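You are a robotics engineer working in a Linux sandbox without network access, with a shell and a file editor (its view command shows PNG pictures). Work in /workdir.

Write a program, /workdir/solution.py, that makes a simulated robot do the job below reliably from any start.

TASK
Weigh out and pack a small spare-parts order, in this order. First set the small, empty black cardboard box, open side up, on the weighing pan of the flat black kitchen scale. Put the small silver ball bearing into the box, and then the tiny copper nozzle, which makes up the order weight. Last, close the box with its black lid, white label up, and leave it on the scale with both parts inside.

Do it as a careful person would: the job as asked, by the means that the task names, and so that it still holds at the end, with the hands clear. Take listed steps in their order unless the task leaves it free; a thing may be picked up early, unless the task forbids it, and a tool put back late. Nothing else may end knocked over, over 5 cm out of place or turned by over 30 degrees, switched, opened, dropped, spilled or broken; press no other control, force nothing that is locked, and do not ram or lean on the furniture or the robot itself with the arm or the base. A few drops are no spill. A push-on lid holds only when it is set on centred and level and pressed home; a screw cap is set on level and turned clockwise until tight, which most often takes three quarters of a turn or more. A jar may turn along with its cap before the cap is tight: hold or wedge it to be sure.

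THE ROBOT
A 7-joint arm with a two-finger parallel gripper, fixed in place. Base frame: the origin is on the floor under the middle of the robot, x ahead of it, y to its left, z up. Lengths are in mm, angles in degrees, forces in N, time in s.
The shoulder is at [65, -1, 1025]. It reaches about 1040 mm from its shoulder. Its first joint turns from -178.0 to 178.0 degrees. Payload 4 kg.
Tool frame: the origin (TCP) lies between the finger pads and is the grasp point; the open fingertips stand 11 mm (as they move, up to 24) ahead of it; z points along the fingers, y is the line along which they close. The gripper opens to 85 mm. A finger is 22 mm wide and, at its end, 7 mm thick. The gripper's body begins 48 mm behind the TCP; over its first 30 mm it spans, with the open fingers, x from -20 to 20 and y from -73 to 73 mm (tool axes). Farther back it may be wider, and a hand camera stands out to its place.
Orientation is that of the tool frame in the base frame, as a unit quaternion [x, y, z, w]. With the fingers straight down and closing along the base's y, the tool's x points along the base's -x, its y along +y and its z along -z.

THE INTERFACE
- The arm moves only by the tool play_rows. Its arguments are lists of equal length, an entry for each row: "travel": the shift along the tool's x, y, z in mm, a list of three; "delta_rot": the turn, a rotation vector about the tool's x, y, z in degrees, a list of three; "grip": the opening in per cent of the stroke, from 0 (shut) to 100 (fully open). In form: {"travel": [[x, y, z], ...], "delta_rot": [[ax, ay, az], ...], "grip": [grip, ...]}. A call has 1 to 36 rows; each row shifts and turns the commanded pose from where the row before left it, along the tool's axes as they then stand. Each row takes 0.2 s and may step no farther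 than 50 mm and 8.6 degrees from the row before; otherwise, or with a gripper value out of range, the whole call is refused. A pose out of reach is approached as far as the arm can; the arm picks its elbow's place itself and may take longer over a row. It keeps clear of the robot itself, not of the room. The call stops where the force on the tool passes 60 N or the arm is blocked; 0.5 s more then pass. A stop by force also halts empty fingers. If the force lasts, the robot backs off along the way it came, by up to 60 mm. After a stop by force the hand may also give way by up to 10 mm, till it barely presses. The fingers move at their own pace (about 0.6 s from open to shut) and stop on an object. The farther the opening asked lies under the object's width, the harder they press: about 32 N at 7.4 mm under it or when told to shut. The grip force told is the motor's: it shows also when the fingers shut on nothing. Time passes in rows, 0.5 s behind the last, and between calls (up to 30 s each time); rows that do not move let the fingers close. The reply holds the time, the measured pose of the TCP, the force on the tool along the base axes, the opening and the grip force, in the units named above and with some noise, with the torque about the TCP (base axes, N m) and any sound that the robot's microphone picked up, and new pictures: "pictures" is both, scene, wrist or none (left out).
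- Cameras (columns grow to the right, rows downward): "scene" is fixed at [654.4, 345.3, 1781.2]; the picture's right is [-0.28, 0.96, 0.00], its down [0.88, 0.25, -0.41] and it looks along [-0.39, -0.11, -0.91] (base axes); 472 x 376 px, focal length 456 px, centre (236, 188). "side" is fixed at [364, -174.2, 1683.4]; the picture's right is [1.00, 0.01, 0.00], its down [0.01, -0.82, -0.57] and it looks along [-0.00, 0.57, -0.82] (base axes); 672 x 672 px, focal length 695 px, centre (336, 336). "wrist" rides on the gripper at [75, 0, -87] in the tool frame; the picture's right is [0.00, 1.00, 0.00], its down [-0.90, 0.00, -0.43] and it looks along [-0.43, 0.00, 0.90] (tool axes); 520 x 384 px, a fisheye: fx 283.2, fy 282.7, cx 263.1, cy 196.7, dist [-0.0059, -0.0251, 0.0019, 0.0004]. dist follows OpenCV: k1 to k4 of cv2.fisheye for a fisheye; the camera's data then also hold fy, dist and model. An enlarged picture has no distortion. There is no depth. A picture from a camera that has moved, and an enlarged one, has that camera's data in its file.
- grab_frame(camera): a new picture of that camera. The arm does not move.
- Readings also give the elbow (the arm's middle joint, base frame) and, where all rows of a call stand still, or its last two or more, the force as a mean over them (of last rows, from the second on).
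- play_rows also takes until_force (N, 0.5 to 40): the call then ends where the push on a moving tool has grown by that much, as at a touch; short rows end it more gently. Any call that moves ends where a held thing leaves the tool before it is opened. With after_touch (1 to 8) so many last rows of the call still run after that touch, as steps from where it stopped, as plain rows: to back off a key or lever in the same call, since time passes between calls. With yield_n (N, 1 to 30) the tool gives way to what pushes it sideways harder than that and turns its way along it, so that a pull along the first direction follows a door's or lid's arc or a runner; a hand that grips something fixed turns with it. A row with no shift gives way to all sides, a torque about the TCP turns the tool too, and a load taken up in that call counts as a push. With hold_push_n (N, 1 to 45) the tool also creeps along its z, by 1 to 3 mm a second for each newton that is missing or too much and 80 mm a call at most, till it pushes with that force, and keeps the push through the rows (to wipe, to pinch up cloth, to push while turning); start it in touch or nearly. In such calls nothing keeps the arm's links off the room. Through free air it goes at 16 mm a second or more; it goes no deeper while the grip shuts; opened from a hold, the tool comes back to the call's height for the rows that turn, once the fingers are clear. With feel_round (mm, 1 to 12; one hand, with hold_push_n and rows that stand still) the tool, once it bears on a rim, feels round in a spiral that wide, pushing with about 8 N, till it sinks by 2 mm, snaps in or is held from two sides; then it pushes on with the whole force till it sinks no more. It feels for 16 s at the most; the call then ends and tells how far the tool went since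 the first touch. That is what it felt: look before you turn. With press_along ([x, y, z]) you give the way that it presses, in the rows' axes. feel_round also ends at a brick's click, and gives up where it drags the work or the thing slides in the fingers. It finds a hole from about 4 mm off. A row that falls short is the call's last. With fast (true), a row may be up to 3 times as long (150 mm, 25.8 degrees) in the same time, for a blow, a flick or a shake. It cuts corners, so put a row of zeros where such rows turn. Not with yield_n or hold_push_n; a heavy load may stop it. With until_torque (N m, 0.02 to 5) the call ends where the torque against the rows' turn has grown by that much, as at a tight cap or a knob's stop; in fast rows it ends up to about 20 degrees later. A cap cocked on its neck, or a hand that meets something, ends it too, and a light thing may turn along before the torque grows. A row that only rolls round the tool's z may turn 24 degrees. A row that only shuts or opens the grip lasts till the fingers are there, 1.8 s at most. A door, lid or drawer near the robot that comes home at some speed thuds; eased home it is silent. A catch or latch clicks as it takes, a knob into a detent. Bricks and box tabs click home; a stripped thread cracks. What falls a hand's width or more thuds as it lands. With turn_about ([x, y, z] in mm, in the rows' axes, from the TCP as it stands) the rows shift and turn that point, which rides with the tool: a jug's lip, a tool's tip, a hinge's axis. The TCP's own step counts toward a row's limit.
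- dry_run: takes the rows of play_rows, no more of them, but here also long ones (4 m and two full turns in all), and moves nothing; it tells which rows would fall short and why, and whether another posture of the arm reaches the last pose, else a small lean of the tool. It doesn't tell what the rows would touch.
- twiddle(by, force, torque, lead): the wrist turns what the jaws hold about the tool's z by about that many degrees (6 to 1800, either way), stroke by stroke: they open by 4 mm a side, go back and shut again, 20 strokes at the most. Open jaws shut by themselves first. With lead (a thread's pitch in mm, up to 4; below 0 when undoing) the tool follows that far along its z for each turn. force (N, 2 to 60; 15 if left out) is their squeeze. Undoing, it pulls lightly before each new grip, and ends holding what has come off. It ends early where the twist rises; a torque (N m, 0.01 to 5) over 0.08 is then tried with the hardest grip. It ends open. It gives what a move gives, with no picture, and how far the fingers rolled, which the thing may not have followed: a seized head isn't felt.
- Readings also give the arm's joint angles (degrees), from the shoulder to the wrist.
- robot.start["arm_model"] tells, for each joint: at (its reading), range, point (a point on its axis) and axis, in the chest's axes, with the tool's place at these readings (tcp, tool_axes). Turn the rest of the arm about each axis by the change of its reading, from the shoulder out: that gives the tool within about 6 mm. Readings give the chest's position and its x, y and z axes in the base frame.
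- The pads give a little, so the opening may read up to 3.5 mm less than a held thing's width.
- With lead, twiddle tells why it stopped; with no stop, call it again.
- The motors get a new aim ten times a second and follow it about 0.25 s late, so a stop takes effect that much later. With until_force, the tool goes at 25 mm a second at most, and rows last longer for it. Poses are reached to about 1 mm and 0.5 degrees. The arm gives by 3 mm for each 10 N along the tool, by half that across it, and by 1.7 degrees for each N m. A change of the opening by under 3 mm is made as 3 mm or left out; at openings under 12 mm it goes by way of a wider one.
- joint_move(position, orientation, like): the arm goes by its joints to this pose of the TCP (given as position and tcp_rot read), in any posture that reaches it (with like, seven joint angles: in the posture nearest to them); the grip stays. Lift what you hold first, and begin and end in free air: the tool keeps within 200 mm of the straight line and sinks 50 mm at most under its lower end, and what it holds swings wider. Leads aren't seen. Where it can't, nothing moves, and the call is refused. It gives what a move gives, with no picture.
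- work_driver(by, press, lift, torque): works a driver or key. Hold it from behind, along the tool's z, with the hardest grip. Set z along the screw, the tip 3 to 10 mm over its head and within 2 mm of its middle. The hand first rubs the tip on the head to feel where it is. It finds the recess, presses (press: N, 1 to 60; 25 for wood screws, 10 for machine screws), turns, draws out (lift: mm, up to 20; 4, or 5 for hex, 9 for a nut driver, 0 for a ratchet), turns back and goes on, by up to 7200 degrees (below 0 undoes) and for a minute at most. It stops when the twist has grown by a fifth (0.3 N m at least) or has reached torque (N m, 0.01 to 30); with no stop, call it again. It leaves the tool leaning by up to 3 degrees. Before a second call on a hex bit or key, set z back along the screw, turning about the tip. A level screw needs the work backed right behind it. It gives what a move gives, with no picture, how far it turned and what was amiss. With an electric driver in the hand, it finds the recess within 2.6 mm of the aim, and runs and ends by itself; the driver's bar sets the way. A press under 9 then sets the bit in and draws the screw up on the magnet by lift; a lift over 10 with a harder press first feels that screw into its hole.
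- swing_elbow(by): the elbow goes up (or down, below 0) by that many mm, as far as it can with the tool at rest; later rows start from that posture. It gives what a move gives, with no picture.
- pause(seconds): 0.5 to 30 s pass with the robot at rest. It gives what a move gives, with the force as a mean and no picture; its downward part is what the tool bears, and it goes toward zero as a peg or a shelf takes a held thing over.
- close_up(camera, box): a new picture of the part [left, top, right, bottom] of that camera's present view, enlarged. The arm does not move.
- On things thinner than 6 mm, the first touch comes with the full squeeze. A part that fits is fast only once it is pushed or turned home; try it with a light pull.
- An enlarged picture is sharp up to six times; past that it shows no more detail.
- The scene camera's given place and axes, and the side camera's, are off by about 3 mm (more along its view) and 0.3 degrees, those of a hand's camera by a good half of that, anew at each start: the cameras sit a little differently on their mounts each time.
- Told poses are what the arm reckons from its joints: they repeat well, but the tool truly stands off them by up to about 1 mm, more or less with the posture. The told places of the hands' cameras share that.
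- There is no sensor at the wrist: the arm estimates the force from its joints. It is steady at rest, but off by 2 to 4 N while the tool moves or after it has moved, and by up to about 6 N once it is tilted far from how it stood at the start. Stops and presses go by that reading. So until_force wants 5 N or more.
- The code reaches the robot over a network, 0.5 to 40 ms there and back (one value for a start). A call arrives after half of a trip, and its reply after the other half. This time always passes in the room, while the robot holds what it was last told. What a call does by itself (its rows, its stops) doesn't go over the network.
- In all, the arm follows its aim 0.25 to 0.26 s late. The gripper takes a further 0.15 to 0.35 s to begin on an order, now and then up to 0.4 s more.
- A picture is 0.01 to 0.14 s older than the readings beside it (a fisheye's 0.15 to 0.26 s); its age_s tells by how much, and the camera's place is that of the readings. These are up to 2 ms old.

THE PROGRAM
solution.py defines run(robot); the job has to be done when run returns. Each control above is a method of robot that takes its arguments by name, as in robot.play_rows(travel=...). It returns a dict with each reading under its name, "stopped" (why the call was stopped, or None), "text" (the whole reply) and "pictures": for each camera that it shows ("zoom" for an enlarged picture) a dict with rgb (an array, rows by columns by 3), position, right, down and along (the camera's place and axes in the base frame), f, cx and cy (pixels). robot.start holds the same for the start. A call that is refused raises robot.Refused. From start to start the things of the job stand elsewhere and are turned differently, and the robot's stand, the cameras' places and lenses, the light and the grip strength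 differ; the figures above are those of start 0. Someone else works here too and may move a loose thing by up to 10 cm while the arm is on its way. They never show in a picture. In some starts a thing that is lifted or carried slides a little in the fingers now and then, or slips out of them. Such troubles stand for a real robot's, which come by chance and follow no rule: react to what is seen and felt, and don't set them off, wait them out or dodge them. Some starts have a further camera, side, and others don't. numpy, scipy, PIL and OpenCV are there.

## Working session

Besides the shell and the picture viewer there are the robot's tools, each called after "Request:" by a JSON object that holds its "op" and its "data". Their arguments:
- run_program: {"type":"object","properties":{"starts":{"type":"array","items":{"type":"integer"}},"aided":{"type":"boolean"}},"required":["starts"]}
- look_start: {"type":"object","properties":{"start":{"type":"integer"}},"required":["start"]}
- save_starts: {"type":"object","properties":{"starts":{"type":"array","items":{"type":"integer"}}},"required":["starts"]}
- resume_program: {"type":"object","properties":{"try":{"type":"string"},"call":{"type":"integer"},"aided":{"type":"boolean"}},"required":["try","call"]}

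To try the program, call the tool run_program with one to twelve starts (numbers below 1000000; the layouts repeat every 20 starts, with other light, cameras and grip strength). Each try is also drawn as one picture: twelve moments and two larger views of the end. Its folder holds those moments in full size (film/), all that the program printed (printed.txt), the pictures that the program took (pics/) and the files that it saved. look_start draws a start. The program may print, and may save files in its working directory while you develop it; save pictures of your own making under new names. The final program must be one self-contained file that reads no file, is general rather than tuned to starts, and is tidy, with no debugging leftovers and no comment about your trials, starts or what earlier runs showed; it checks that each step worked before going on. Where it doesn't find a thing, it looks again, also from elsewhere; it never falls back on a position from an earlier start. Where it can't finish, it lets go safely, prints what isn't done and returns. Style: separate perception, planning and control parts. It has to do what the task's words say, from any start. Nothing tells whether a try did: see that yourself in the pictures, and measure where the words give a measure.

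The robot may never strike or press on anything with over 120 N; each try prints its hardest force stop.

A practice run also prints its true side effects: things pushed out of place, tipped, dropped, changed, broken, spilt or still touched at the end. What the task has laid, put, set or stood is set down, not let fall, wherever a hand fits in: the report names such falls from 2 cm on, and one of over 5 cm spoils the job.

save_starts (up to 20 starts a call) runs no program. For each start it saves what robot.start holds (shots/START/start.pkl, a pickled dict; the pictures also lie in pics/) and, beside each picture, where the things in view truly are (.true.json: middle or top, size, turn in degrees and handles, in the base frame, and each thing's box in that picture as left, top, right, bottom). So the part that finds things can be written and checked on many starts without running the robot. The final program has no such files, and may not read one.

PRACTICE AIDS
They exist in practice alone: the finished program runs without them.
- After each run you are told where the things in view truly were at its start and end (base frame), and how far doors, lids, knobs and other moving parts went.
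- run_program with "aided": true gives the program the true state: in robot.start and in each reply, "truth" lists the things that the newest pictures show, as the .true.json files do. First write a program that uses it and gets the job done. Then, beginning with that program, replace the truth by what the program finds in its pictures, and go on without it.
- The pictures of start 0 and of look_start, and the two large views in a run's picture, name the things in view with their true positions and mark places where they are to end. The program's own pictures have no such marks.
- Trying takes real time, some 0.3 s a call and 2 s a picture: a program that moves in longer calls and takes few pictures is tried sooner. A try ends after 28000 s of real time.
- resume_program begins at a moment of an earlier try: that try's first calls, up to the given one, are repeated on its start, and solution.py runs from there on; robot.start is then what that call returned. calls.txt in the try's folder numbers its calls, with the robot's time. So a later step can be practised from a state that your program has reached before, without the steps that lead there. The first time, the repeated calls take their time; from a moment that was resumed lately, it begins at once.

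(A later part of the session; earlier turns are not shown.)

View /workdir/runs/040_start712/film.png

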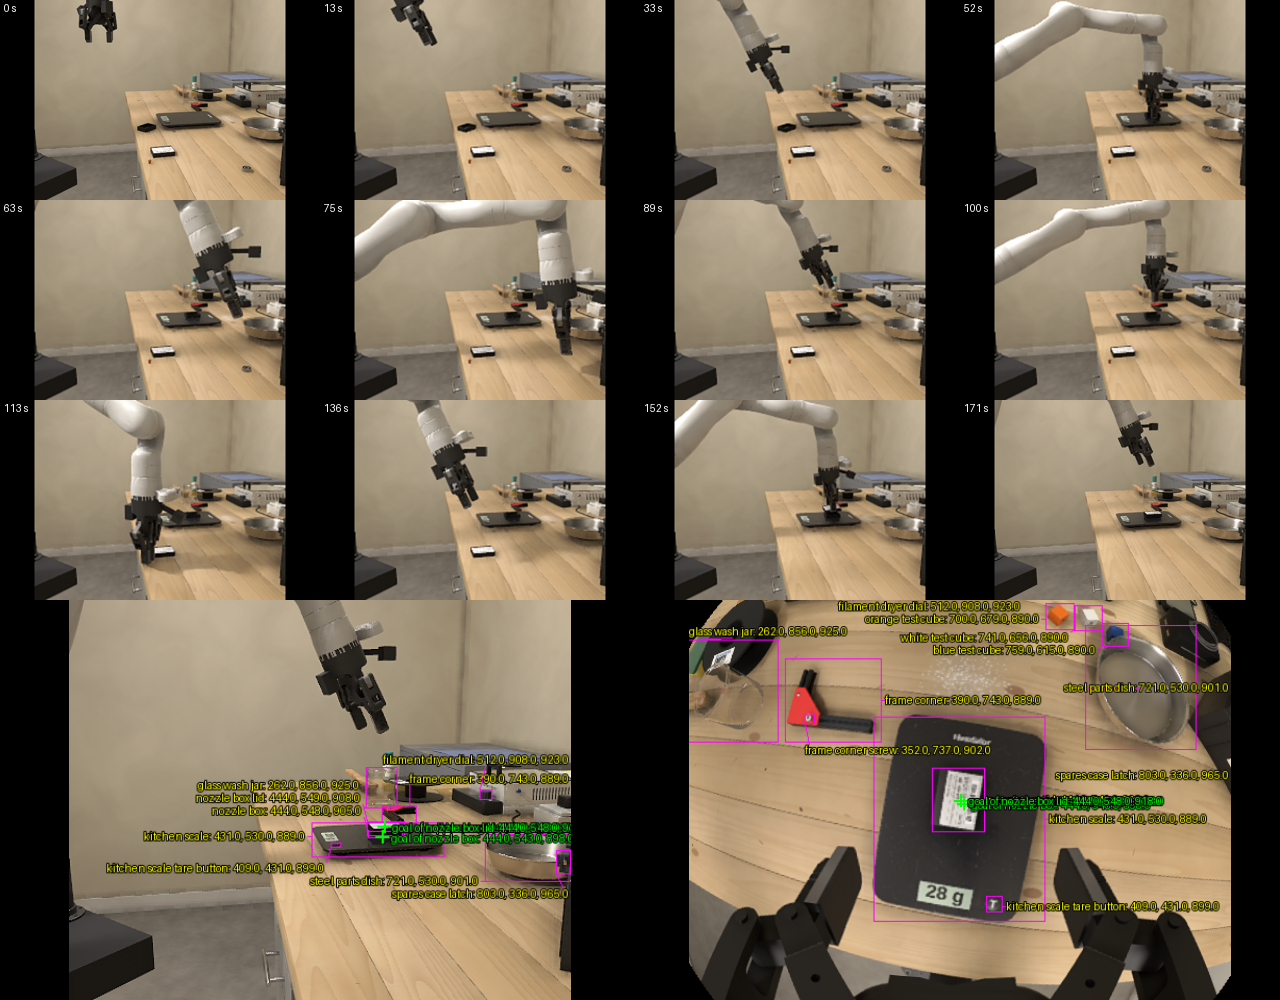

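Request:
{"op": "run_program", "data": {"starts": [714,715,716,717,718,719,720,721,722,723]}}

```text
start 714: the program ran to its end; ended at 162 s after 131 calls; force stops 0; side effects: none; picture: runs/041_start714/film.png
truly, at the start (base frame, mm): nozzle box middle [548.0, 572.0, 887.0], turned 87.0 degrees; kitchen scale pan top [409.0, 508.0, 898.0], turned -45.0 degrees; ball bearing middle [527.0, 212.0, 883.0], turned 37.0 degrees; copper nozzle middle [496.0, 275.0, 886.0], turned 168.0 degrees; nozzle box lid middle [641.0, 42.0, 886.0], turned -68.0 degrees; kitchen scale tare button middle [374.0, 395.0, 899.0], slid to -0.0 (shut 0.0, open 2.0); kitchen scale middle [396.0, 495.0, 889.0], turned -45.0 degrees; spares case latch middle [768.0, 301.0, 965.0], slid to 0.0 (shut 0.0, open 26.0)
truly, at the end (base frame, mm): nozzle box middle [407.0, 514.0, 905.0], turned 45.0 degrees; kitchen scale pan top [409.0, 508.0, 898.0], turned -45.0 degrees; ball bearing middle [408.0, 507.0, 903.0], turned 143.0 degrees; copper nozzle middle [415.0, 525.0, 906.0], turned 156.0 degrees; nozzle box lid middle [407.0, 514.0, 908.0], turned 45.0 degrees; kitchen scale middle [396.0, 495.0, 889.0], turned -45.0 degrees; kitchen scale tare button middle [374.0, 395.0, 899.0], slid to -0.0 (shut 0.0, open 2.0); frame corner screw middle [317.0, 702.0, 902.0], turned to 0.0 degrees (shut 0.0, open 1440.0); frame corner middle [354.0, 708.0, 889.0], turned -45.0 degrees; steel parts dish middle [686.0, 495.0, 901.0], turned -45.0 degrees; orange test cube middle [664.0, 644.0, 890.0], turned 5.0 degrees; white test cube middle [705.0, 621.0, 890.0], turned -20.0 degrees; blue test cube middle [724.0, 580.0, 890.0], turned -45.0 degrees; glass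 wash jar middle [226.0, 820.0, 925.0], turned -45.0 degrees; filament dryer dial middle [476.0, 873.0, 923.0], turned to 0.0 degrees (shut 0.0, open 180.0); spares case latch middle [768.0, 301.0, 965.0], slid to 0.0 (shut 0.0, open 26.0)
truly, parts that move: kitchen scale tare button slides from 0 (shut) to 2 (open) mm: -0 at the start, -0 to -0 on the way, -0 at the end; spares case latch slides from 0 (shut) to 26 (open) mm: 0 at the start, 0 to 0 on the way, 0 at the end; spares case lid turns from 0 (shut) to 96 (open) degrees: -0 at the start, -0 to -0 on the way, -0 at the end; frame corner screw turns from 0 (shut) to 1440 (open) degrees: 0 at the start, 0 to 0 on the way, 0 at the end; filament dryer dial turns from 0 (shut) to 180 (open) degrees: 0 at the start, 0 to 0 on the way, 0 at the end
Done: the box stands closed on the scale with the bearing and the nozzle in it.

start 715: the program ran to its end; ended at 167 s after 139 calls; force stops 0; side effects: none; picture: runs/041_start715/film.png
truly, at the start (base frame, mm): nozzle box middle [441.0, 320.0, 887.0], turned -54.0 degrees; kitchen scale pan top [409.0, 508.0, 898.0], turned -45.0 degrees; ball bearing middle [568.0, 437.0, 883.0], turned 65.0 degrees; copper nozzle middle [576.0, 298.0, 886.0], turned -69.0 degrees; nozzle box lid middle [558.0, 241.0, 886.0], turned 68.0 degrees; kitchen scale tare button middle [374.0, 395.0, 899.0], slid to -0.0 (shut 0.0, open 2.0); kitchen scale middle [396.0, 495.0, 889.0], turned -45.0 degrees
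truly, at the end (base frame, mm): nozzle box middle [406.0, 513.0, 905.0], turned -135.0 degrees; kitchen scale pan top [409.0, 508.0, 898.0], turned -45.0 degrees; ball bearing middle [406.0, 508.0, 903.0], turned 142.0 degrees; copper nozzle middle [415.0, 523.0, 906.0], turned -77.0 degrees; nozzle box lid middle [406.0, 513.0, 908.0], turned 45.0 degrees; kitchen scale middle [396.0, 495.0, 889.0], turned -45.0 degrees; kitchen scale tare button middle [374.0, 395.0, 899.0], slid to -0.0 (shut 0.0, open 2.0); frame corner screw middle [317.0, 702.0, 902.0], turned to 0.0 degrees (shut 0.0, open 1440.0); frame corner middle [354.0, 708.0, 889.0], turned -45.0 degrees; steel parts dish middle [686.0, 495.0, 901.0], turned -45.0 degrees; orange test cube middle [664.0, 644.0, 890.0], turned 5.0 degrees; white test cube middle [705.0, 621.0, 890.0], turned -20.0 degrees; blue test cube middle [724.0, 580.0, 890.0], turned -45.0 degrees; glass wash jar middle [226.0, 820.0, 925.0], turned -45.0 degrees; filament dryer dial middle [476.0, 873.0, 923.0], turned to 0.0 degrees (shut 0.0, open 180.0); spares case latch middle [768.0, 301.0, 965.0], slid to 0.0 (shut 0.0, open 26.0)
truly, parts that move: kitchen scale tare button slides from 0 (shut) to 2 (open) mm: -0 at the start, -0 to -0 on the way, -0 at the end; spares case latch slides from 0 (shut) to 26 (open) mm: 0 at the start, 0 to 0 on the way, 0 at the end; spares case lid turns from 0 (shut) to 96 (open) degrees: -0 at the start, -0 to -0 on the way, -0 at the end; frame corner screw turns from 0 (shut) to 1440 (open) degrees: 0 at the start, 0 to 0 on the way, 0 at the end; filament dryer dial turns from 0 (shut) to 180 (open) degrees: 0 at the start, 0 to 0 on the way, 0 at the end
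Trying again: the lid has moved.
Done: the box stands closed on the scale with the bearing and the nozzle in it.

start 716: the program ran to its end; ended at 174 s after 139 calls; force stops 0; side effects: none; picture: runs/041_start716/film.png
truly, at the start (base frame, mm): nozzle box middle [553.0, 392.0, 887.0], turned 161.0 degrees; kitchen scale pan top [373.0, 472.0, 898.0], turned -45.0 degrees; ball bearing middle [597.0, 340.0, 883.0], turned -130.0 degrees; copper nozzle middle [503.0, 146.0, 886.0], turned 160.0 degrees; nozzle box lid middle [264.0, 320.0, 886.0], turned 1.0 degrees; kitchen scale tare button middle [339.0, 360.0, 899.0], slid to -0.0 (shut 0.0, open 2.0)
truly, at the end (base frame, mm): nozzle box middle [370.0, 473.0, 905.0], turned -135.0 degrees; kitchen scale pan top [373.0, 472.0, 898.0], turned -45.0 degrees; ball bearing middle [372.0, 468.0, 903.0], turned -23.0 degrees; nozzle box lid middle [370.0, 474.0, 908.0], turned 45.0 degrees; kitchen scale middle [360.0, 460.0, 889.0], turned -45.0 degrees; kitchen scale tare button middle [339.0, 360.0, 899.0], slid to -0.0 (shut 0.0, open 2.0); frame corner screw middle [281.0, 666.0, 902.0], turned to 0.0 degrees (shut 0.0, open 1440.0); frame corner middle [319.0, 673.0, 889.0], turned -45.0 degrees; steel parts dish middle [650.0, 460.0, 901.0], turned -45.0 degrees; orange test cube middle [629.0, 608.0, 890.0], turned 5.0 degrees; white test cube middle [670.0, 586.0, 890.0], turned -20.0 degrees; blue test cube middle [689.0, 545.0, 890.0], turned -45.0 degrees; glass wash jar middle [191.0, 785.0, 925.0], turned -45.0 degrees; spares case latch middle [733.0, 266.0, 965.0], slid to 0.0 (shut 0.0, open 26.0); filament dryer dial middle [441.0, 837.0, 923.0], turned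 to 0.0 degrees (shut 0.0, open 180.0)
truly, parts that move: kitchen scale tare button slides from 0 (shut) to 2 (open) mm: -0 at the start, -0 to -0 on the way, -0 at the end; spares case latch slides from 0 (shut) to 26 (open) mm: 0 at the start, 0 to 0 on the way, 0 at the end; spares case lid turns from 0 (shut) to 96 (open) degrees: -0 at the start, -0 to -0 on the way, -0 at the end; frame corner screw turns from 0 (shut) to 1440 (open) degrees: 0 at the start, 0 to 0 on the way, 0 at the end; left belt tension knob turns from 0 (shut) to 180 (open) degrees: 180 at the start, 180 to 180 on the way, 180 at the end; filament dryer dial turns from 0 (shut) to 180 (open) degrees: 0 at the start, 0 to 0 on the way, 0 at the end
Trying again: the box has moved.
Done: the box stands closed on the scale with the bearing and the nozzle in it.

start 717: the program ran to its end; ended at 162 s after 129 calls; force stops 0; side effects: none; picture: runs/041_start717/film.png
truly, at the start (base frame, mm): nozzle box middle [533.0, 393.0, 887.0], turned -21.0 degrees; kitchen scale pan top [444.0, 543.0, 898.0], turned -45.0 degrees; ball bearing middle [467.0, 376.0, 883.0], turned 96.0 degrees; copper nozzle middle [623.0, 227.0, 886.0], turned -137.0 degrees; nozzle box lid middle [598.0, 180.0, 886.0], turned 40.0 degrees; kitchen scale tare button middle [409.0, 431.0, 899.0], slid to -0.0 (shut 0.0, open 2.0); kitchen scale middle [431.0, 531.0, 889.0], turned -45.0 degrees
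truly, at the end (base frame, mm): nozzle box middle [443.0, 548.0, 905.0], turned 45.0 degrees; kitchen scale pan top [444.0, 543.0, 898.0], turned -45.0 degrees; ball bearing middle [445.0, 542.0, 903.0], turned -176.0 degrees; copper nozzle middle [454.0, 560.0, 906.0], turned -134.0 degrees; nozzle box lid middle [444.0, 549.0, 908.0], turned 45.0 degrees; kitchen scale middle [431.0, 531.0, 889.0], turned -45.0 degrees; kitchen scale tare button middle [409.0, 431.0, 899.0], slid to -0.0 (shut 0.0, open 2.0); frame corner screw middle [352.0, 737.0, 902.0], turned to 0.0 degrees (shut 0.0, open 1440.0); frame corner middle [389.0, 744.0, 889.0], turned -45.0 degrees; steel parts dish middle [721.0, 531.0, 901.0], turned -45.0 degrees; orange test cube middle [700.0, 679.0, 890.0], turned 5.0 degrees; white test cube middle [741.0, 656.0, 890.0], turned -20.0 degrees; blue test cube middle [759.0, 615.0, 890.0], turned -45.0 degrees; glass wash jar middle [261.0, 856.0, 925.0], turned -45.0 degrees; filament dryer dial middle [512.0, 908.0, 923.0], turned to 0.0 degrees (shut 0.0, open 180.0); spares case latch middle [803.0, 337.0, 965.0], slid to 0.0 (shut 0.0, open 26.0)
truly, parts that move: kitchen scale tare button slides from 0 (shut) to 2 (open) mm: -0 at the start, -0 to -0 on the way, -0 at the end; spares case latch slides from 0 (shut) to 26 (open) mm: 0 at the start, 0 to 0 on the way, 0 at the end; spares case lid turns from 0 (shut) to 96 (open) degrees: -0 at the start, -0 to -0 on the way, -0 at the end; frame corner screw turns from 0 (shut) to 1440 (open) degrees: 0 at the start, 0 to 0 on the way, 0 at the end; filament dryer dial turns from 0 (shut) to 180 (open) degrees: 0 at the start, 0 to 0 on the way, 0 at the end
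Done: the box stands closed on the scale with the bearing and the nozzle in it.

start 718: the program ran to its end; ended at 188 s after 147 calls; force stops 0; side effects: none; picture: runs/041_start718/film.png
truly, at the start (base frame, mm): nozzle box middle [569.0, 561.0, 887.0], turned -65.0 degrees; kitchen scale pan top [409.0, 508.0, 898.0], turned -45.0 degrees; ball bearing middle [644.0, 396.0, 883.0], turned 56.0 degrees; copper nozzle middle [595.0, 207.0, 886.0], turned 66.0 degrees; nozzle box lid middle [588.0, 120.0, 886.0], turned -46.0 degrees
truly, at the end (base frame, mm): nozzle box middle [409.0, 511.0, 905.0], turned 45.0 degrees; kitchen scale pan top [409.0, 508.0, 898.0], turned -45.0 degrees; ball bearing middle [412.0, 507.0, 903.0], turned 129.0 degrees; copper nozzle middle [418.0, 523.0, 906.0], turned 104.0 degrees; nozzle box lid middle [410.0, 512.0, 908.0], turned 45.0 degrees; kitchen scale middle [396.0, 495.0, 889.0], turned -45.0 degrees; kitchen scale tare button middle [374.0, 395.0, 899.0], slid to -0.0 (shut 0.0, open 2.0); frame corner screw middle [317.0, 702.0, 902.0], turned to 0.0 degrees (shut 0.0, open 1440.0); frame corner middle [354.0, 708.0, 889.0], turned -45.0 degrees; steel parts dish middle [686.0, 495.0, 901.0], turned -45.0 degrees; orange test cube middle [664.0, 644.0, 890.0], turned 5.0 degrees; white test cube middle [705.0, 621.0, 890.0], turned -20.0 degrees; blue test cube middle [724.0, 580.0, 890.0], turned -45.0 degrees; glass wash jar middle [226.0, 820.0, 925.0], turned -45.0 degrees; spares case latch middle [768.0, 301.0, 965.0], slid to 0.0 (shut 0.0, open 26.0); filament dryer dial middle [476.0, 873.0, 923.0], turned to 0.0 degrees (shut 0.0, open 180.0)
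truly, parts that move: kitchen scale tare button slides from 0 (shut) to 2 (open) mm: -0 at the start, -0 to -0 on the way, -0 at the end; spares case latch slides from 0 (shut) to 26 (open) mm: 0 at the start, 0 to 0 on the way, 0 at the end; spares case lid turns from 0 (shut) to 96 (open) degrees: -0 at the start, -0 to -0 on the way, -0 at the end; frame corner screw turns from 0 (shut) to 1440 (open) degrees: 0 at the start, 0 to 0 on the way, 0 at the end; filament dryer dial turns from 0 (shut) to 180 (open) degrees: 0 at the start, 0 to 0 on the way, 0 at the end
Trying again: the box has moved.
Done: the box stands closed on the scale with the bearing and the nozzle in it.

start 719: the program ran to its end; ended at 153 s after 124 calls; force stops 0; side effects: none; picture: runs/041_start719/film.png
truly, at the start (base frame, mm): nozzle box middle [599.0, 322.0, 887.0], turned 25.0 degrees; kitchen scale pan top [444.0, 473.0, 898.0], turned -45.0 degrees; ball bearing middle [661.0, 111.0, 883.0], turned 81.0 degrees; copper nozzle middle [577.0, 122.0, 886.0], turned -52.0 degrees; nozzle box lid middle [445.0, 189.0, 886.0], turned -38.0 degrees; kitchen scale tare button middle [409.0, 360.0, 899.0], slid to -0.0 (shut 0.0, open 2.0); kitchen scale middle [431.0, 460.0, 889.0], turned -45.0 degrees
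truly, at the end (base frame, mm): nozzle box middle [444.0, 477.0, 905.0], turned 45.0 degrees; kitchen scale pan top [444.0, 473.0, 898.0], turned -45.0 degrees; ball bearing middle [444.0, 472.0, 903.0], turned -162.0 degrees; copper nozzle middle [453.0, 487.0, 906.0], turned -16.0 degrees; nozzle box lid middle [444.0, 478.0, 908.0], turned 45.0 degrees; kitchen scale middle [431.0, 460.0, 889.0], turned -45.0 degrees; kitchen scale tare button middle [409.0, 360.0, 899.0], slid to -0.0 (shut 0.0, open 2.0); frame corner screw middle [352.0, 666.0, 902.0], turned to 0.0 degrees (shut 0.0, open 1440.0); frame corner middle [390.0, 673.0, 889.0], turned -45.0 degrees; steel parts dish middle [721.0, 460.0, 901.0], turned -45.0 degrees; orange test cube middle [700.0, 608.0, 890.0], turned 5.0 degrees; white test cube middle [741.0, 586.0, 890.0], turned -20.0 degrees; blue test cube middle [759.0, 545.0, 890.0], turned -45.0 degrees; glass wash jar middle [261.0, 785.0, 925.0], turned -45.0 degrees; filament dryer dial middle [512.0, 837.0, 923.0], turned to 0.0 degrees (shut 0.0, open 180.0); spares case latch middle [803.0, 266.0, 965.0], slid to 0.0 (shut 0.0, open 26.0)
truly, parts that move: kitchen scale tare button slides from 0 (shut) to 2 (open) mm: -0 at the start, -0 to -0 on the way, -0 at the end; spares case lid turns from 0 (shut) to 96 (open) degrees: -0 at the start, -0 to -0 on the way, -0 at the end; spares case latch slides from 0 (shut) to 26 (open) mm: 0 at the start, 0 to 0 on the way, 0 at the end; frame corner screw turns from 0 (shut) to 1440 (open) degrees: 0 at the start, 0 to 0 on the way, 0 at the end; filament dryer dial turns from 0 (shut) to 180 (open) degrees: 0 at the start, 0 to 0 on the way, 0 at the end
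Done: the box stands closed on the scale with the bearing and the nozzle in it.

start 720: the program ran to its end; ended at 173 s after 140 calls; force stops 0; side effects: none; picture: runs/041_start720/film.png
truly, at the start (base frame, mm): nozzle box middle [331.0, 342.0, 887.0], turned -33.0 degrees; kitchen scale pan top [409.0, 508.0, 898.0], turned -45.0 degrees; ball bearing middle [581.0, 100.0, 883.0], turned -64.0 degrees; copper nozzle middle [605.0, 151.0, 886.0], turned -85.0 degrees; nozzle box lid middle [536.0, 199.0, 886.0], turned 132.0 degrees; kitchen scale tare button middle [374.0, 395.0, 899.0], slid to -0.0 (shut 0.0, open 2.0); kitchen scale middle [396.0, 495.0, 889.0], turned -45.0 degrees
truly, at the end (base frame, mm): nozzle box middle [408.0, 512.0, 905.0], turned 45.0 degrees; kitchen scale pan top [409.0, 508.0, 898.0], turned -45.0 degrees; ball bearing middle [408.0, 506.0, 903.0], turned 69.0 degrees; copper nozzle middle [418.0, 522.0, 906.0], turned -77.0 degrees; nozzle box lid middle [408.0, 511.0, 908.0], turned -135.0 degrees; kitchen scale middle [396.0, 495.0, 889.0], turned -45.0 degrees; kitchen scale tare button middle [374.0, 395.0, 899.0], slid to -0.0 (shut 0.0, open 2.0); frame corner screw middle [317.0, 701.0, 902.0], turned to 0.0 degrees (shut 0.0, open 1440.0); frame corner middle [354.0, 708.0, 889.0], turned -45.0 degrees; steel parts dish middle [686.0, 495.0, 901.0], turned -45.0 degrees; orange test cube middle [665.0, 643.0, 890.0], turned 5.0 degrees; white test cube middle [706.0, 621.0, 890.0], turned -20.0 degrees; blue test cube middle [724.0, 580.0, 890.0], turned -45.0 degrees; glass wash jar middle [226.0, 820.0, 925.0], turned -45.0 degrees; filament dryer dial middle [477.0, 873.0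, 923.0], turned to 0.0 degrees (shut 0.0, open 180.0); spares case latch middle [768.0, 301.0, 965.0], slid to 0.0 (shut 0.0, open 26.0)
truly, parts that move: kitchen scale tare button slides from 0 (shut) to 2 (open) mm: -0 at the start, -0 to -0 on the way, -0 at the end; spares case latch slides from 0 (shut) to 26 (open) mm: 0 at the start, 0 to 0 on the way, 0 at the end; spares case lid turns from 0 (shut) to 96 (open) degrees: -0 at the start, -0 to -0 on the way, -0 at the end; frame corner screw turns from 0 (shut) to 1440 (open) degrees: 0 at the start, 0 to 0 on the way, 0 at the end; filament dryer dial turns from 0 (shut) to 180 (open) degrees: 0 at the start, 0 to 0 on the way, 0 at the end; printer door turns from 0 (shut) to 100 (open) degrees: 57.1 at the start, 57.1 to 57.1 on the way, 57.1 at the end
Trying again: the bearing has moved.
Done: the box stands closed on the scale with the bearing and the nozzle in it.

start 721: the program ran to its end; ended at 167 s after 141 calls; force stops 0; side effects: none; picture: runs/041_start721/film.png
truly, at the start (base frame, mm): nozzle box middle [477.0, 169.0, 887.0], turned -19.0 degrees; kitchen scale pan top [444.0, 473.0, 898.0], turned -45.0 degrees; ball bearing middle [622.0, 144.0, 883.0], turned -8.0 degrees; copper nozzle middle [550.0, 231.0, 886.0], turned -136.0 degrees; nozzle box lid middle [369.0, 276.0, 886.0], turned 32.0 degrees; kitchen scale tare button middle [409.0, 360.0, 899.0], slid to -0.0 (shut 0.0, open 2.0); kitchen scale middle [431.0, 460.0, 889.0], turned -45.0 degrees; spares case latch middle [803.0, 266.0, 965.0], slid to 0.0 (shut 0.0, open 26.0); steel parts dish middle [721.0, 460.0, 901.0], turned -45.0 degrees; spares case lid middle [876.0, 279.0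, 977.0], turned to -0.0 degrees (shut 0.0, open 96.0)
truly, at the end (base frame, mm): nozzle box middle [443.0, 478.0, 905.0], turned 46.0 degrees; kitchen scale pan top [444.0, 473.0, 898.0], turned -45.0 degrees; ball bearing middle [444.0, 473.0, 903.0], turned 111.0 degrees; copper nozzle middle [452.0, 490.0, 906.0], turned -111.0 degrees; nozzle box lid middle [442.0, 477.0, 908.0], turned 46.0 degrees; kitchen scale middle [431.0, 460.0, 889.0], turned -45.0 degrees; kitchen scale tare button middle [409.0, 360.0, 899.0], slid to -0.0 (shut 0.0, open 2.0); frame corner screw middle [352.0, 666.0, 902.0], turned to 0.0 degrees (shut 0.0, open 1440.0); frame corner middle [390.0, 673.0, 889.0], turned -45.0 degrees; steel parts dish middle [721.0, 460.0, 901.0], turned -45.0 degrees; orange test cube middle [700.0, 608.0, 890.0], turned 5.0 degrees; white test cube middle [741.0, 586.0, 890.0], turned -20.0 degrees; blue test cube middle [759.0, 545.0, 890.0], turned -45.0 degrees; glass wash jar middle [261.0, 785.0, 925.0], turned -45.0 degrees; filament dryer dial middle [512.0, 837.0, 923.0], turned to 0.0 degrees (shut 0.0, open 180.0); spares case latch middle [803.0, 266.0, 965.0], slid to 0.0 (shut 0.0, open 26.0)
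truly, parts that move: kitchen scale tare button slides from 0 (shut) to 2 (open) mm: -0 at the start, -0 to -0 on the way, -0 at the end; spares case latch slides from 0 (shut) to 26 (open) mm: 0 at the start, 0 to 0 on the way, 0 at the end; spares case lid turns from 0 (shut) to 96 (open) degrees: -0 at the start, -0 to -0 on the way, -0 at the end; frame corner screw turns from 0 (shut) to 1440 (open) degrees: 0 at the start, 0 to 0 on the way, 0 at the end; filament dryer dial turns from 0 (shut) to 180 (open) degrees: 0 at the start, 0 to 0 on the way, 0 at the end
Trying again: the box has moved.
Done: the box stands closed on the scale with the bearing and the nozzle in it.

start 722: the program ran to its end; ended at 187 s after 154 calls; force stops 0; side effects: none; picture: runs/041_start722/film.png
truly, at the start (base frame, mm): nozzle box middle [543.0, 83.0, 887.0], turned -39.0 degrees; kitchen scale pan top [409.0, 437.0, 898.0], turned -45.0 degrees; ball bearing middle [605.0, 322.0, 883.0], turned 165.0 degrees; copper nozzle middle [245.0, 334.0, 886.0], turned -156.0 degrees; nozzle box lid middle [409.0, 164.0, 886.0], turned 74.0 degrees; kitchen scale tare button middle [374.0, 325.0, 899.0], slid to -0.0 (shut 0.0, open 2.0); kitchen scale middle [396.0, 424.0, 889.0], turned -45.0 degrees
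truly, at the end (base frame, mm): nozzle box middle [405.0, 440.0, 905.0], turned 44.0 degrees; kitchen scale pan top [409.0, 437.0, 898.0], turned -45.0 degrees; ball bearing middle [408.0, 436.0, 903.0], turned -74.0 degrees; copper nozzle middle [415.0, 453.0, 906.0], turned 165.0 degrees; nozzle box lid middle [406.0, 441.0, 908.0], turned 45.0 degrees; kitchen scale middle [396.0, 424.0, 889.0], turned -45.0 degrees; kitchen scale tare button middle [374.0, 325.0, 899.0], slid to -0.0 (shut 0.0, open 2.0); frame corner screw middle [317.0, 631.0, 902.0], turned to 0.0 degrees (shut 0.0, open 1440.0); frame corner middle [354.0, 637.0, 889.0], turned -45.0 degrees; steel parts dish middle [686.0, 424.0, 901.0], turned -45.0 degrees; orange test cube middle [665.0, 573.0, 890.0], turned 5.0 degrees; white test cube middle [706.0, 550.0, 890.0], turned -20.0 degrees; blue test cube middle [724.0, 509.0, 890.0], turned -45.0 degrees; glass wash jar middle [226.0, 750.0, 925.0], turned -45.0 degrees; filament dryer dial middle [477.0, 802.0, 923.0], turned to 0.0 degrees (shut 0.0, open 180.0); spares case latch middle [768.0, 230.0, 965.0], slid to 0.0 (shut 0.0, open 26.0)
truly, parts that move: kitchen scale tare button slides from 0 (shut) to 2 (open) mm: -0 at the start, -0 to -0 on the way, -0 at the end; spares case latch slides from 0 (shut) to 26 (open) mm: 0 at the start, 0 to 0 on the way, 0 at the end; spares case lid turns from 0 (shut) to 96 (open) degrees: -0 at the start, -0 to -0 on the way, -0 at the end; frame corner screw turns from 0 (shut) to 1440 (open) degrees: 0 at the start, 0 to 0 on the way, 0 at the end; filament dryer dial turns from 0 (shut) to 180 (open) degrees: 0 at the start, 0 to 0 on the way, 0 at the end
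Trying again: the thing slipped out of the fingers.
Done: the box stands closed on the scale with the bearing and the nozzle in it.

start 723: the program ran to its end; ended at 158 s after 128 calls; force stops 0; side effects: none; picture: runs/041_start723/film.png
truly, at the start (base frame, mm): nozzle box middle [486.0, 372.0, 887.0], turned 155.0 degrees; kitchen scale pan top [444.0, 543.0, 898.0], turned -45.0 degrees; ball bearing middle [515.0, 310.0, 883.0], turned -47.0 degrees; copper nozzle middle [558.0, 501.0, 886.0], turned -29.0 degrees; nozzle box lid middle [616.0, 256.0, 886.0], turned 81.0 degrees; kitchen scale tare button middle [409.0, 431.0, 899.0], slid to -0.0 (shut 0.0, open 2.0)
truly, at the end (base frame, mm): nozzle box middle [443.0, 548.0, 905.0], turned -135.0 degrees; kitchen scale pan top [444.0, 543.0, 898.0], turned -45.0 degrees; ball bearing middle [445.0, 542.0, 903.0], turned 56.0 degrees; copper nozzle middle [450.0, 561.0, 906.0], turned -11.0 degrees; nozzle box lid middle [443.0, 548.0, 908.0], turned 45.0 degrees; kitchen scale middle [431.0, 531.0, 889.0], turned -45.0 degrees; kitchen scale tare button middle [409.0, 431.0, 899.0], slid to -0.0 (shut 0.0, open 2.0); frame corner screw middle [352.0, 737.0, 902.0], turned to 0.0 degrees (shut 0.0, open 1440.0); frame corner middle [389.0, 744.0, 889.0], turned -45.0 degrees; steel parts dish middle [721.0, 531.0, 901.0], turned -45.0 degrees; orange test cube middle [700.0, 679.0, 890.0], turned 5.0 degrees; white test cube middle [741.0, 656.0, 890.0], turned -20.0 degrees; blue test cube middle [759.0, 615.0, 890.0], turned -45.0 degrees; glass wash jar middle [261.0, 856.0, 925.0], turned -45.0 degrees; filament dryer dial middle [512.0, 908.0, 923.0], turned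 to 0.0 degrees (shut 0.0, open 180.0); spares case latch middle [803.0, 337.0, 965.0], slid to 0.0 (shut 0.0, open 26.0)
truly, parts that move: kitchen scale tare button slides from 0 (shut) to 2 (open) mm: -0 at the start, -0 to -0 on the way, -0 at the end; spares case latch slides from 0 (shut) to 26 (open) mm: 0 at the start, 0 to 0 on the way, 0 at the end; spares case lid turns from 0 (shut) to 96 (open) degrees: -0 at the start, -0 to -0 on the way, -0 at the end; frame corner screw turns from 0 (shut) to 1440 (open) degrees: 0 at the start, 0 to 0 on the way, 0 at the end; filament dryer dial turns from 0 (shut) to 180 (open) degrees: 0 at the start, 0 to 0 on the way, 0 at the end
Done: the box stands closed on the scale with the bearing and the nozzle in it.
```

```bash
cd /workdir && md5sum solution.py && wc -l solution.py && ls runs/041_start716 runs/041_start716/film && cat runs/041_start716/printed.txt
```

```text
099785bfaeda538980d27cdc0f6491dc  solution.py
1417 solution.py
runs/041_start716:
calls.txt
film
film.png
pics
printed.txt
solution.py

runs/041_start716/film:
00_0s.png
01_14s.png
02_34s.png
03_55s.png
04_68s.png
05_82s.png
06_95s.png
07_107s.png
08_120s.png
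09_141s.png
10_157s.png
11_174s.png
Trying again: the box has moved.
Done: the box stands closed on the scale with the bearing and the nozzle in it.
```

View /workdir/runs/041_start716/film.png

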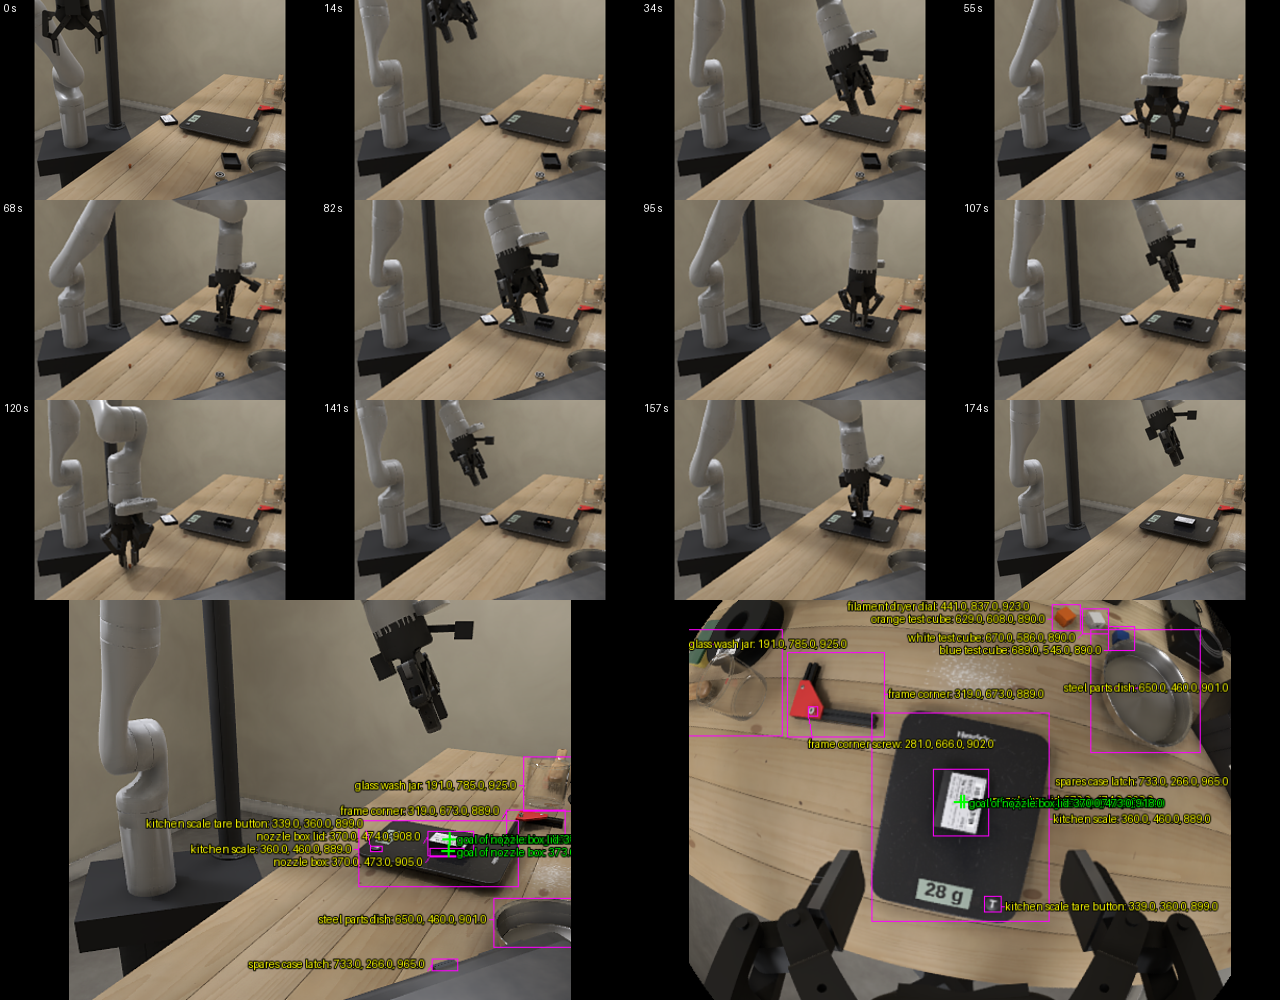

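```bash
cd /workdir && for d in runs/040_start* runs/041_start*; do echo "== $d  $(md5sum < $d/solution.py | cut -c1-8)"; cat $d/printed.txt; echo; done
```

```text
== runs/040_start704  099785bf
Done: the box stands closed on the scale with the bearing and the nozzle in it.

== runs/040_start705  099785bf
Done: the box stands closed on the scale with the bearing and the nozzle in it.

== runs/040_start706  099785bf
Done: the box stands closed on the scale with the bearing and the nozzle in it.

== runs/040_start707  099785bf
Done: the box stands closed on the scale with the bearing and the nozzle in it.

== runs/040_start708  099785bf
Done: the box stands closed on the scale with the bearing and the nozzle in it.

== runs/040_start709  099785bf
Done: the box stands closed on the scale with the bearing and the nozzle in it.

== runs/040_start710  099785bf
Trying again: the box has moved.
Done: the box stands closed on the scale with the bearing and the nozzle in it.

== runs/040_start711  099785bf
Done: the box stands closed on the scale with the bearing and the nozzle in it.

== runs/040_start712  099785bf
Trying again: the thing slipped out of the fingers.
Done: the box stands closed on the scale with the bearing and the nozzle in it.

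== runs/040_start713  099785bf
Done: the box stands closed on the scale with the bearing and the nozzle in it.

== runs/041_start714  099785bf
Done: the box stands closed on the scale with the bearing and the nozzle in it.

== runs/041_start715  099785bf
Trying again: the lid has moved.
Done: the box stands closed on the scale with the bearing and the nozzle in it.

== runs/041_start716  099785bf
Trying again: the box has moved.
Done: the box stands closed on the scale with the bearing and the nozzle in it.

== runs/041_start717  099785bf
Done: the box stands closed on the scale with the bearing and the nozzle in it.

== runs/041_start718  099785bf
Trying again: the box has moved.
Done: the box stands closed on the scale with the bearing and the nozzle in it.

== runs/041_start719  099785bf
Done: the box stands closed on the scale with the bearing and the nozzle in it.

== runs/041_start720  099785bf
Trying again: the bearing has moved.
Done: the box stands closed on the scale with the bearing and the nozzle in it.

== runs/041_start721  099785bf
Trying again: the box has moved.
Done: the box stands closed on the scale with the bearing and the nozzle in it.

== runs/041_start722  099785bf
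Trying again: the thing slipped out of the fingers.
Done: the box stands closed on the scale with the bearing and the nozzle in it.

== runs/041_start723  099785bf
Done: the box stands closed on the scale with the bearing and the nozzle in it.
```

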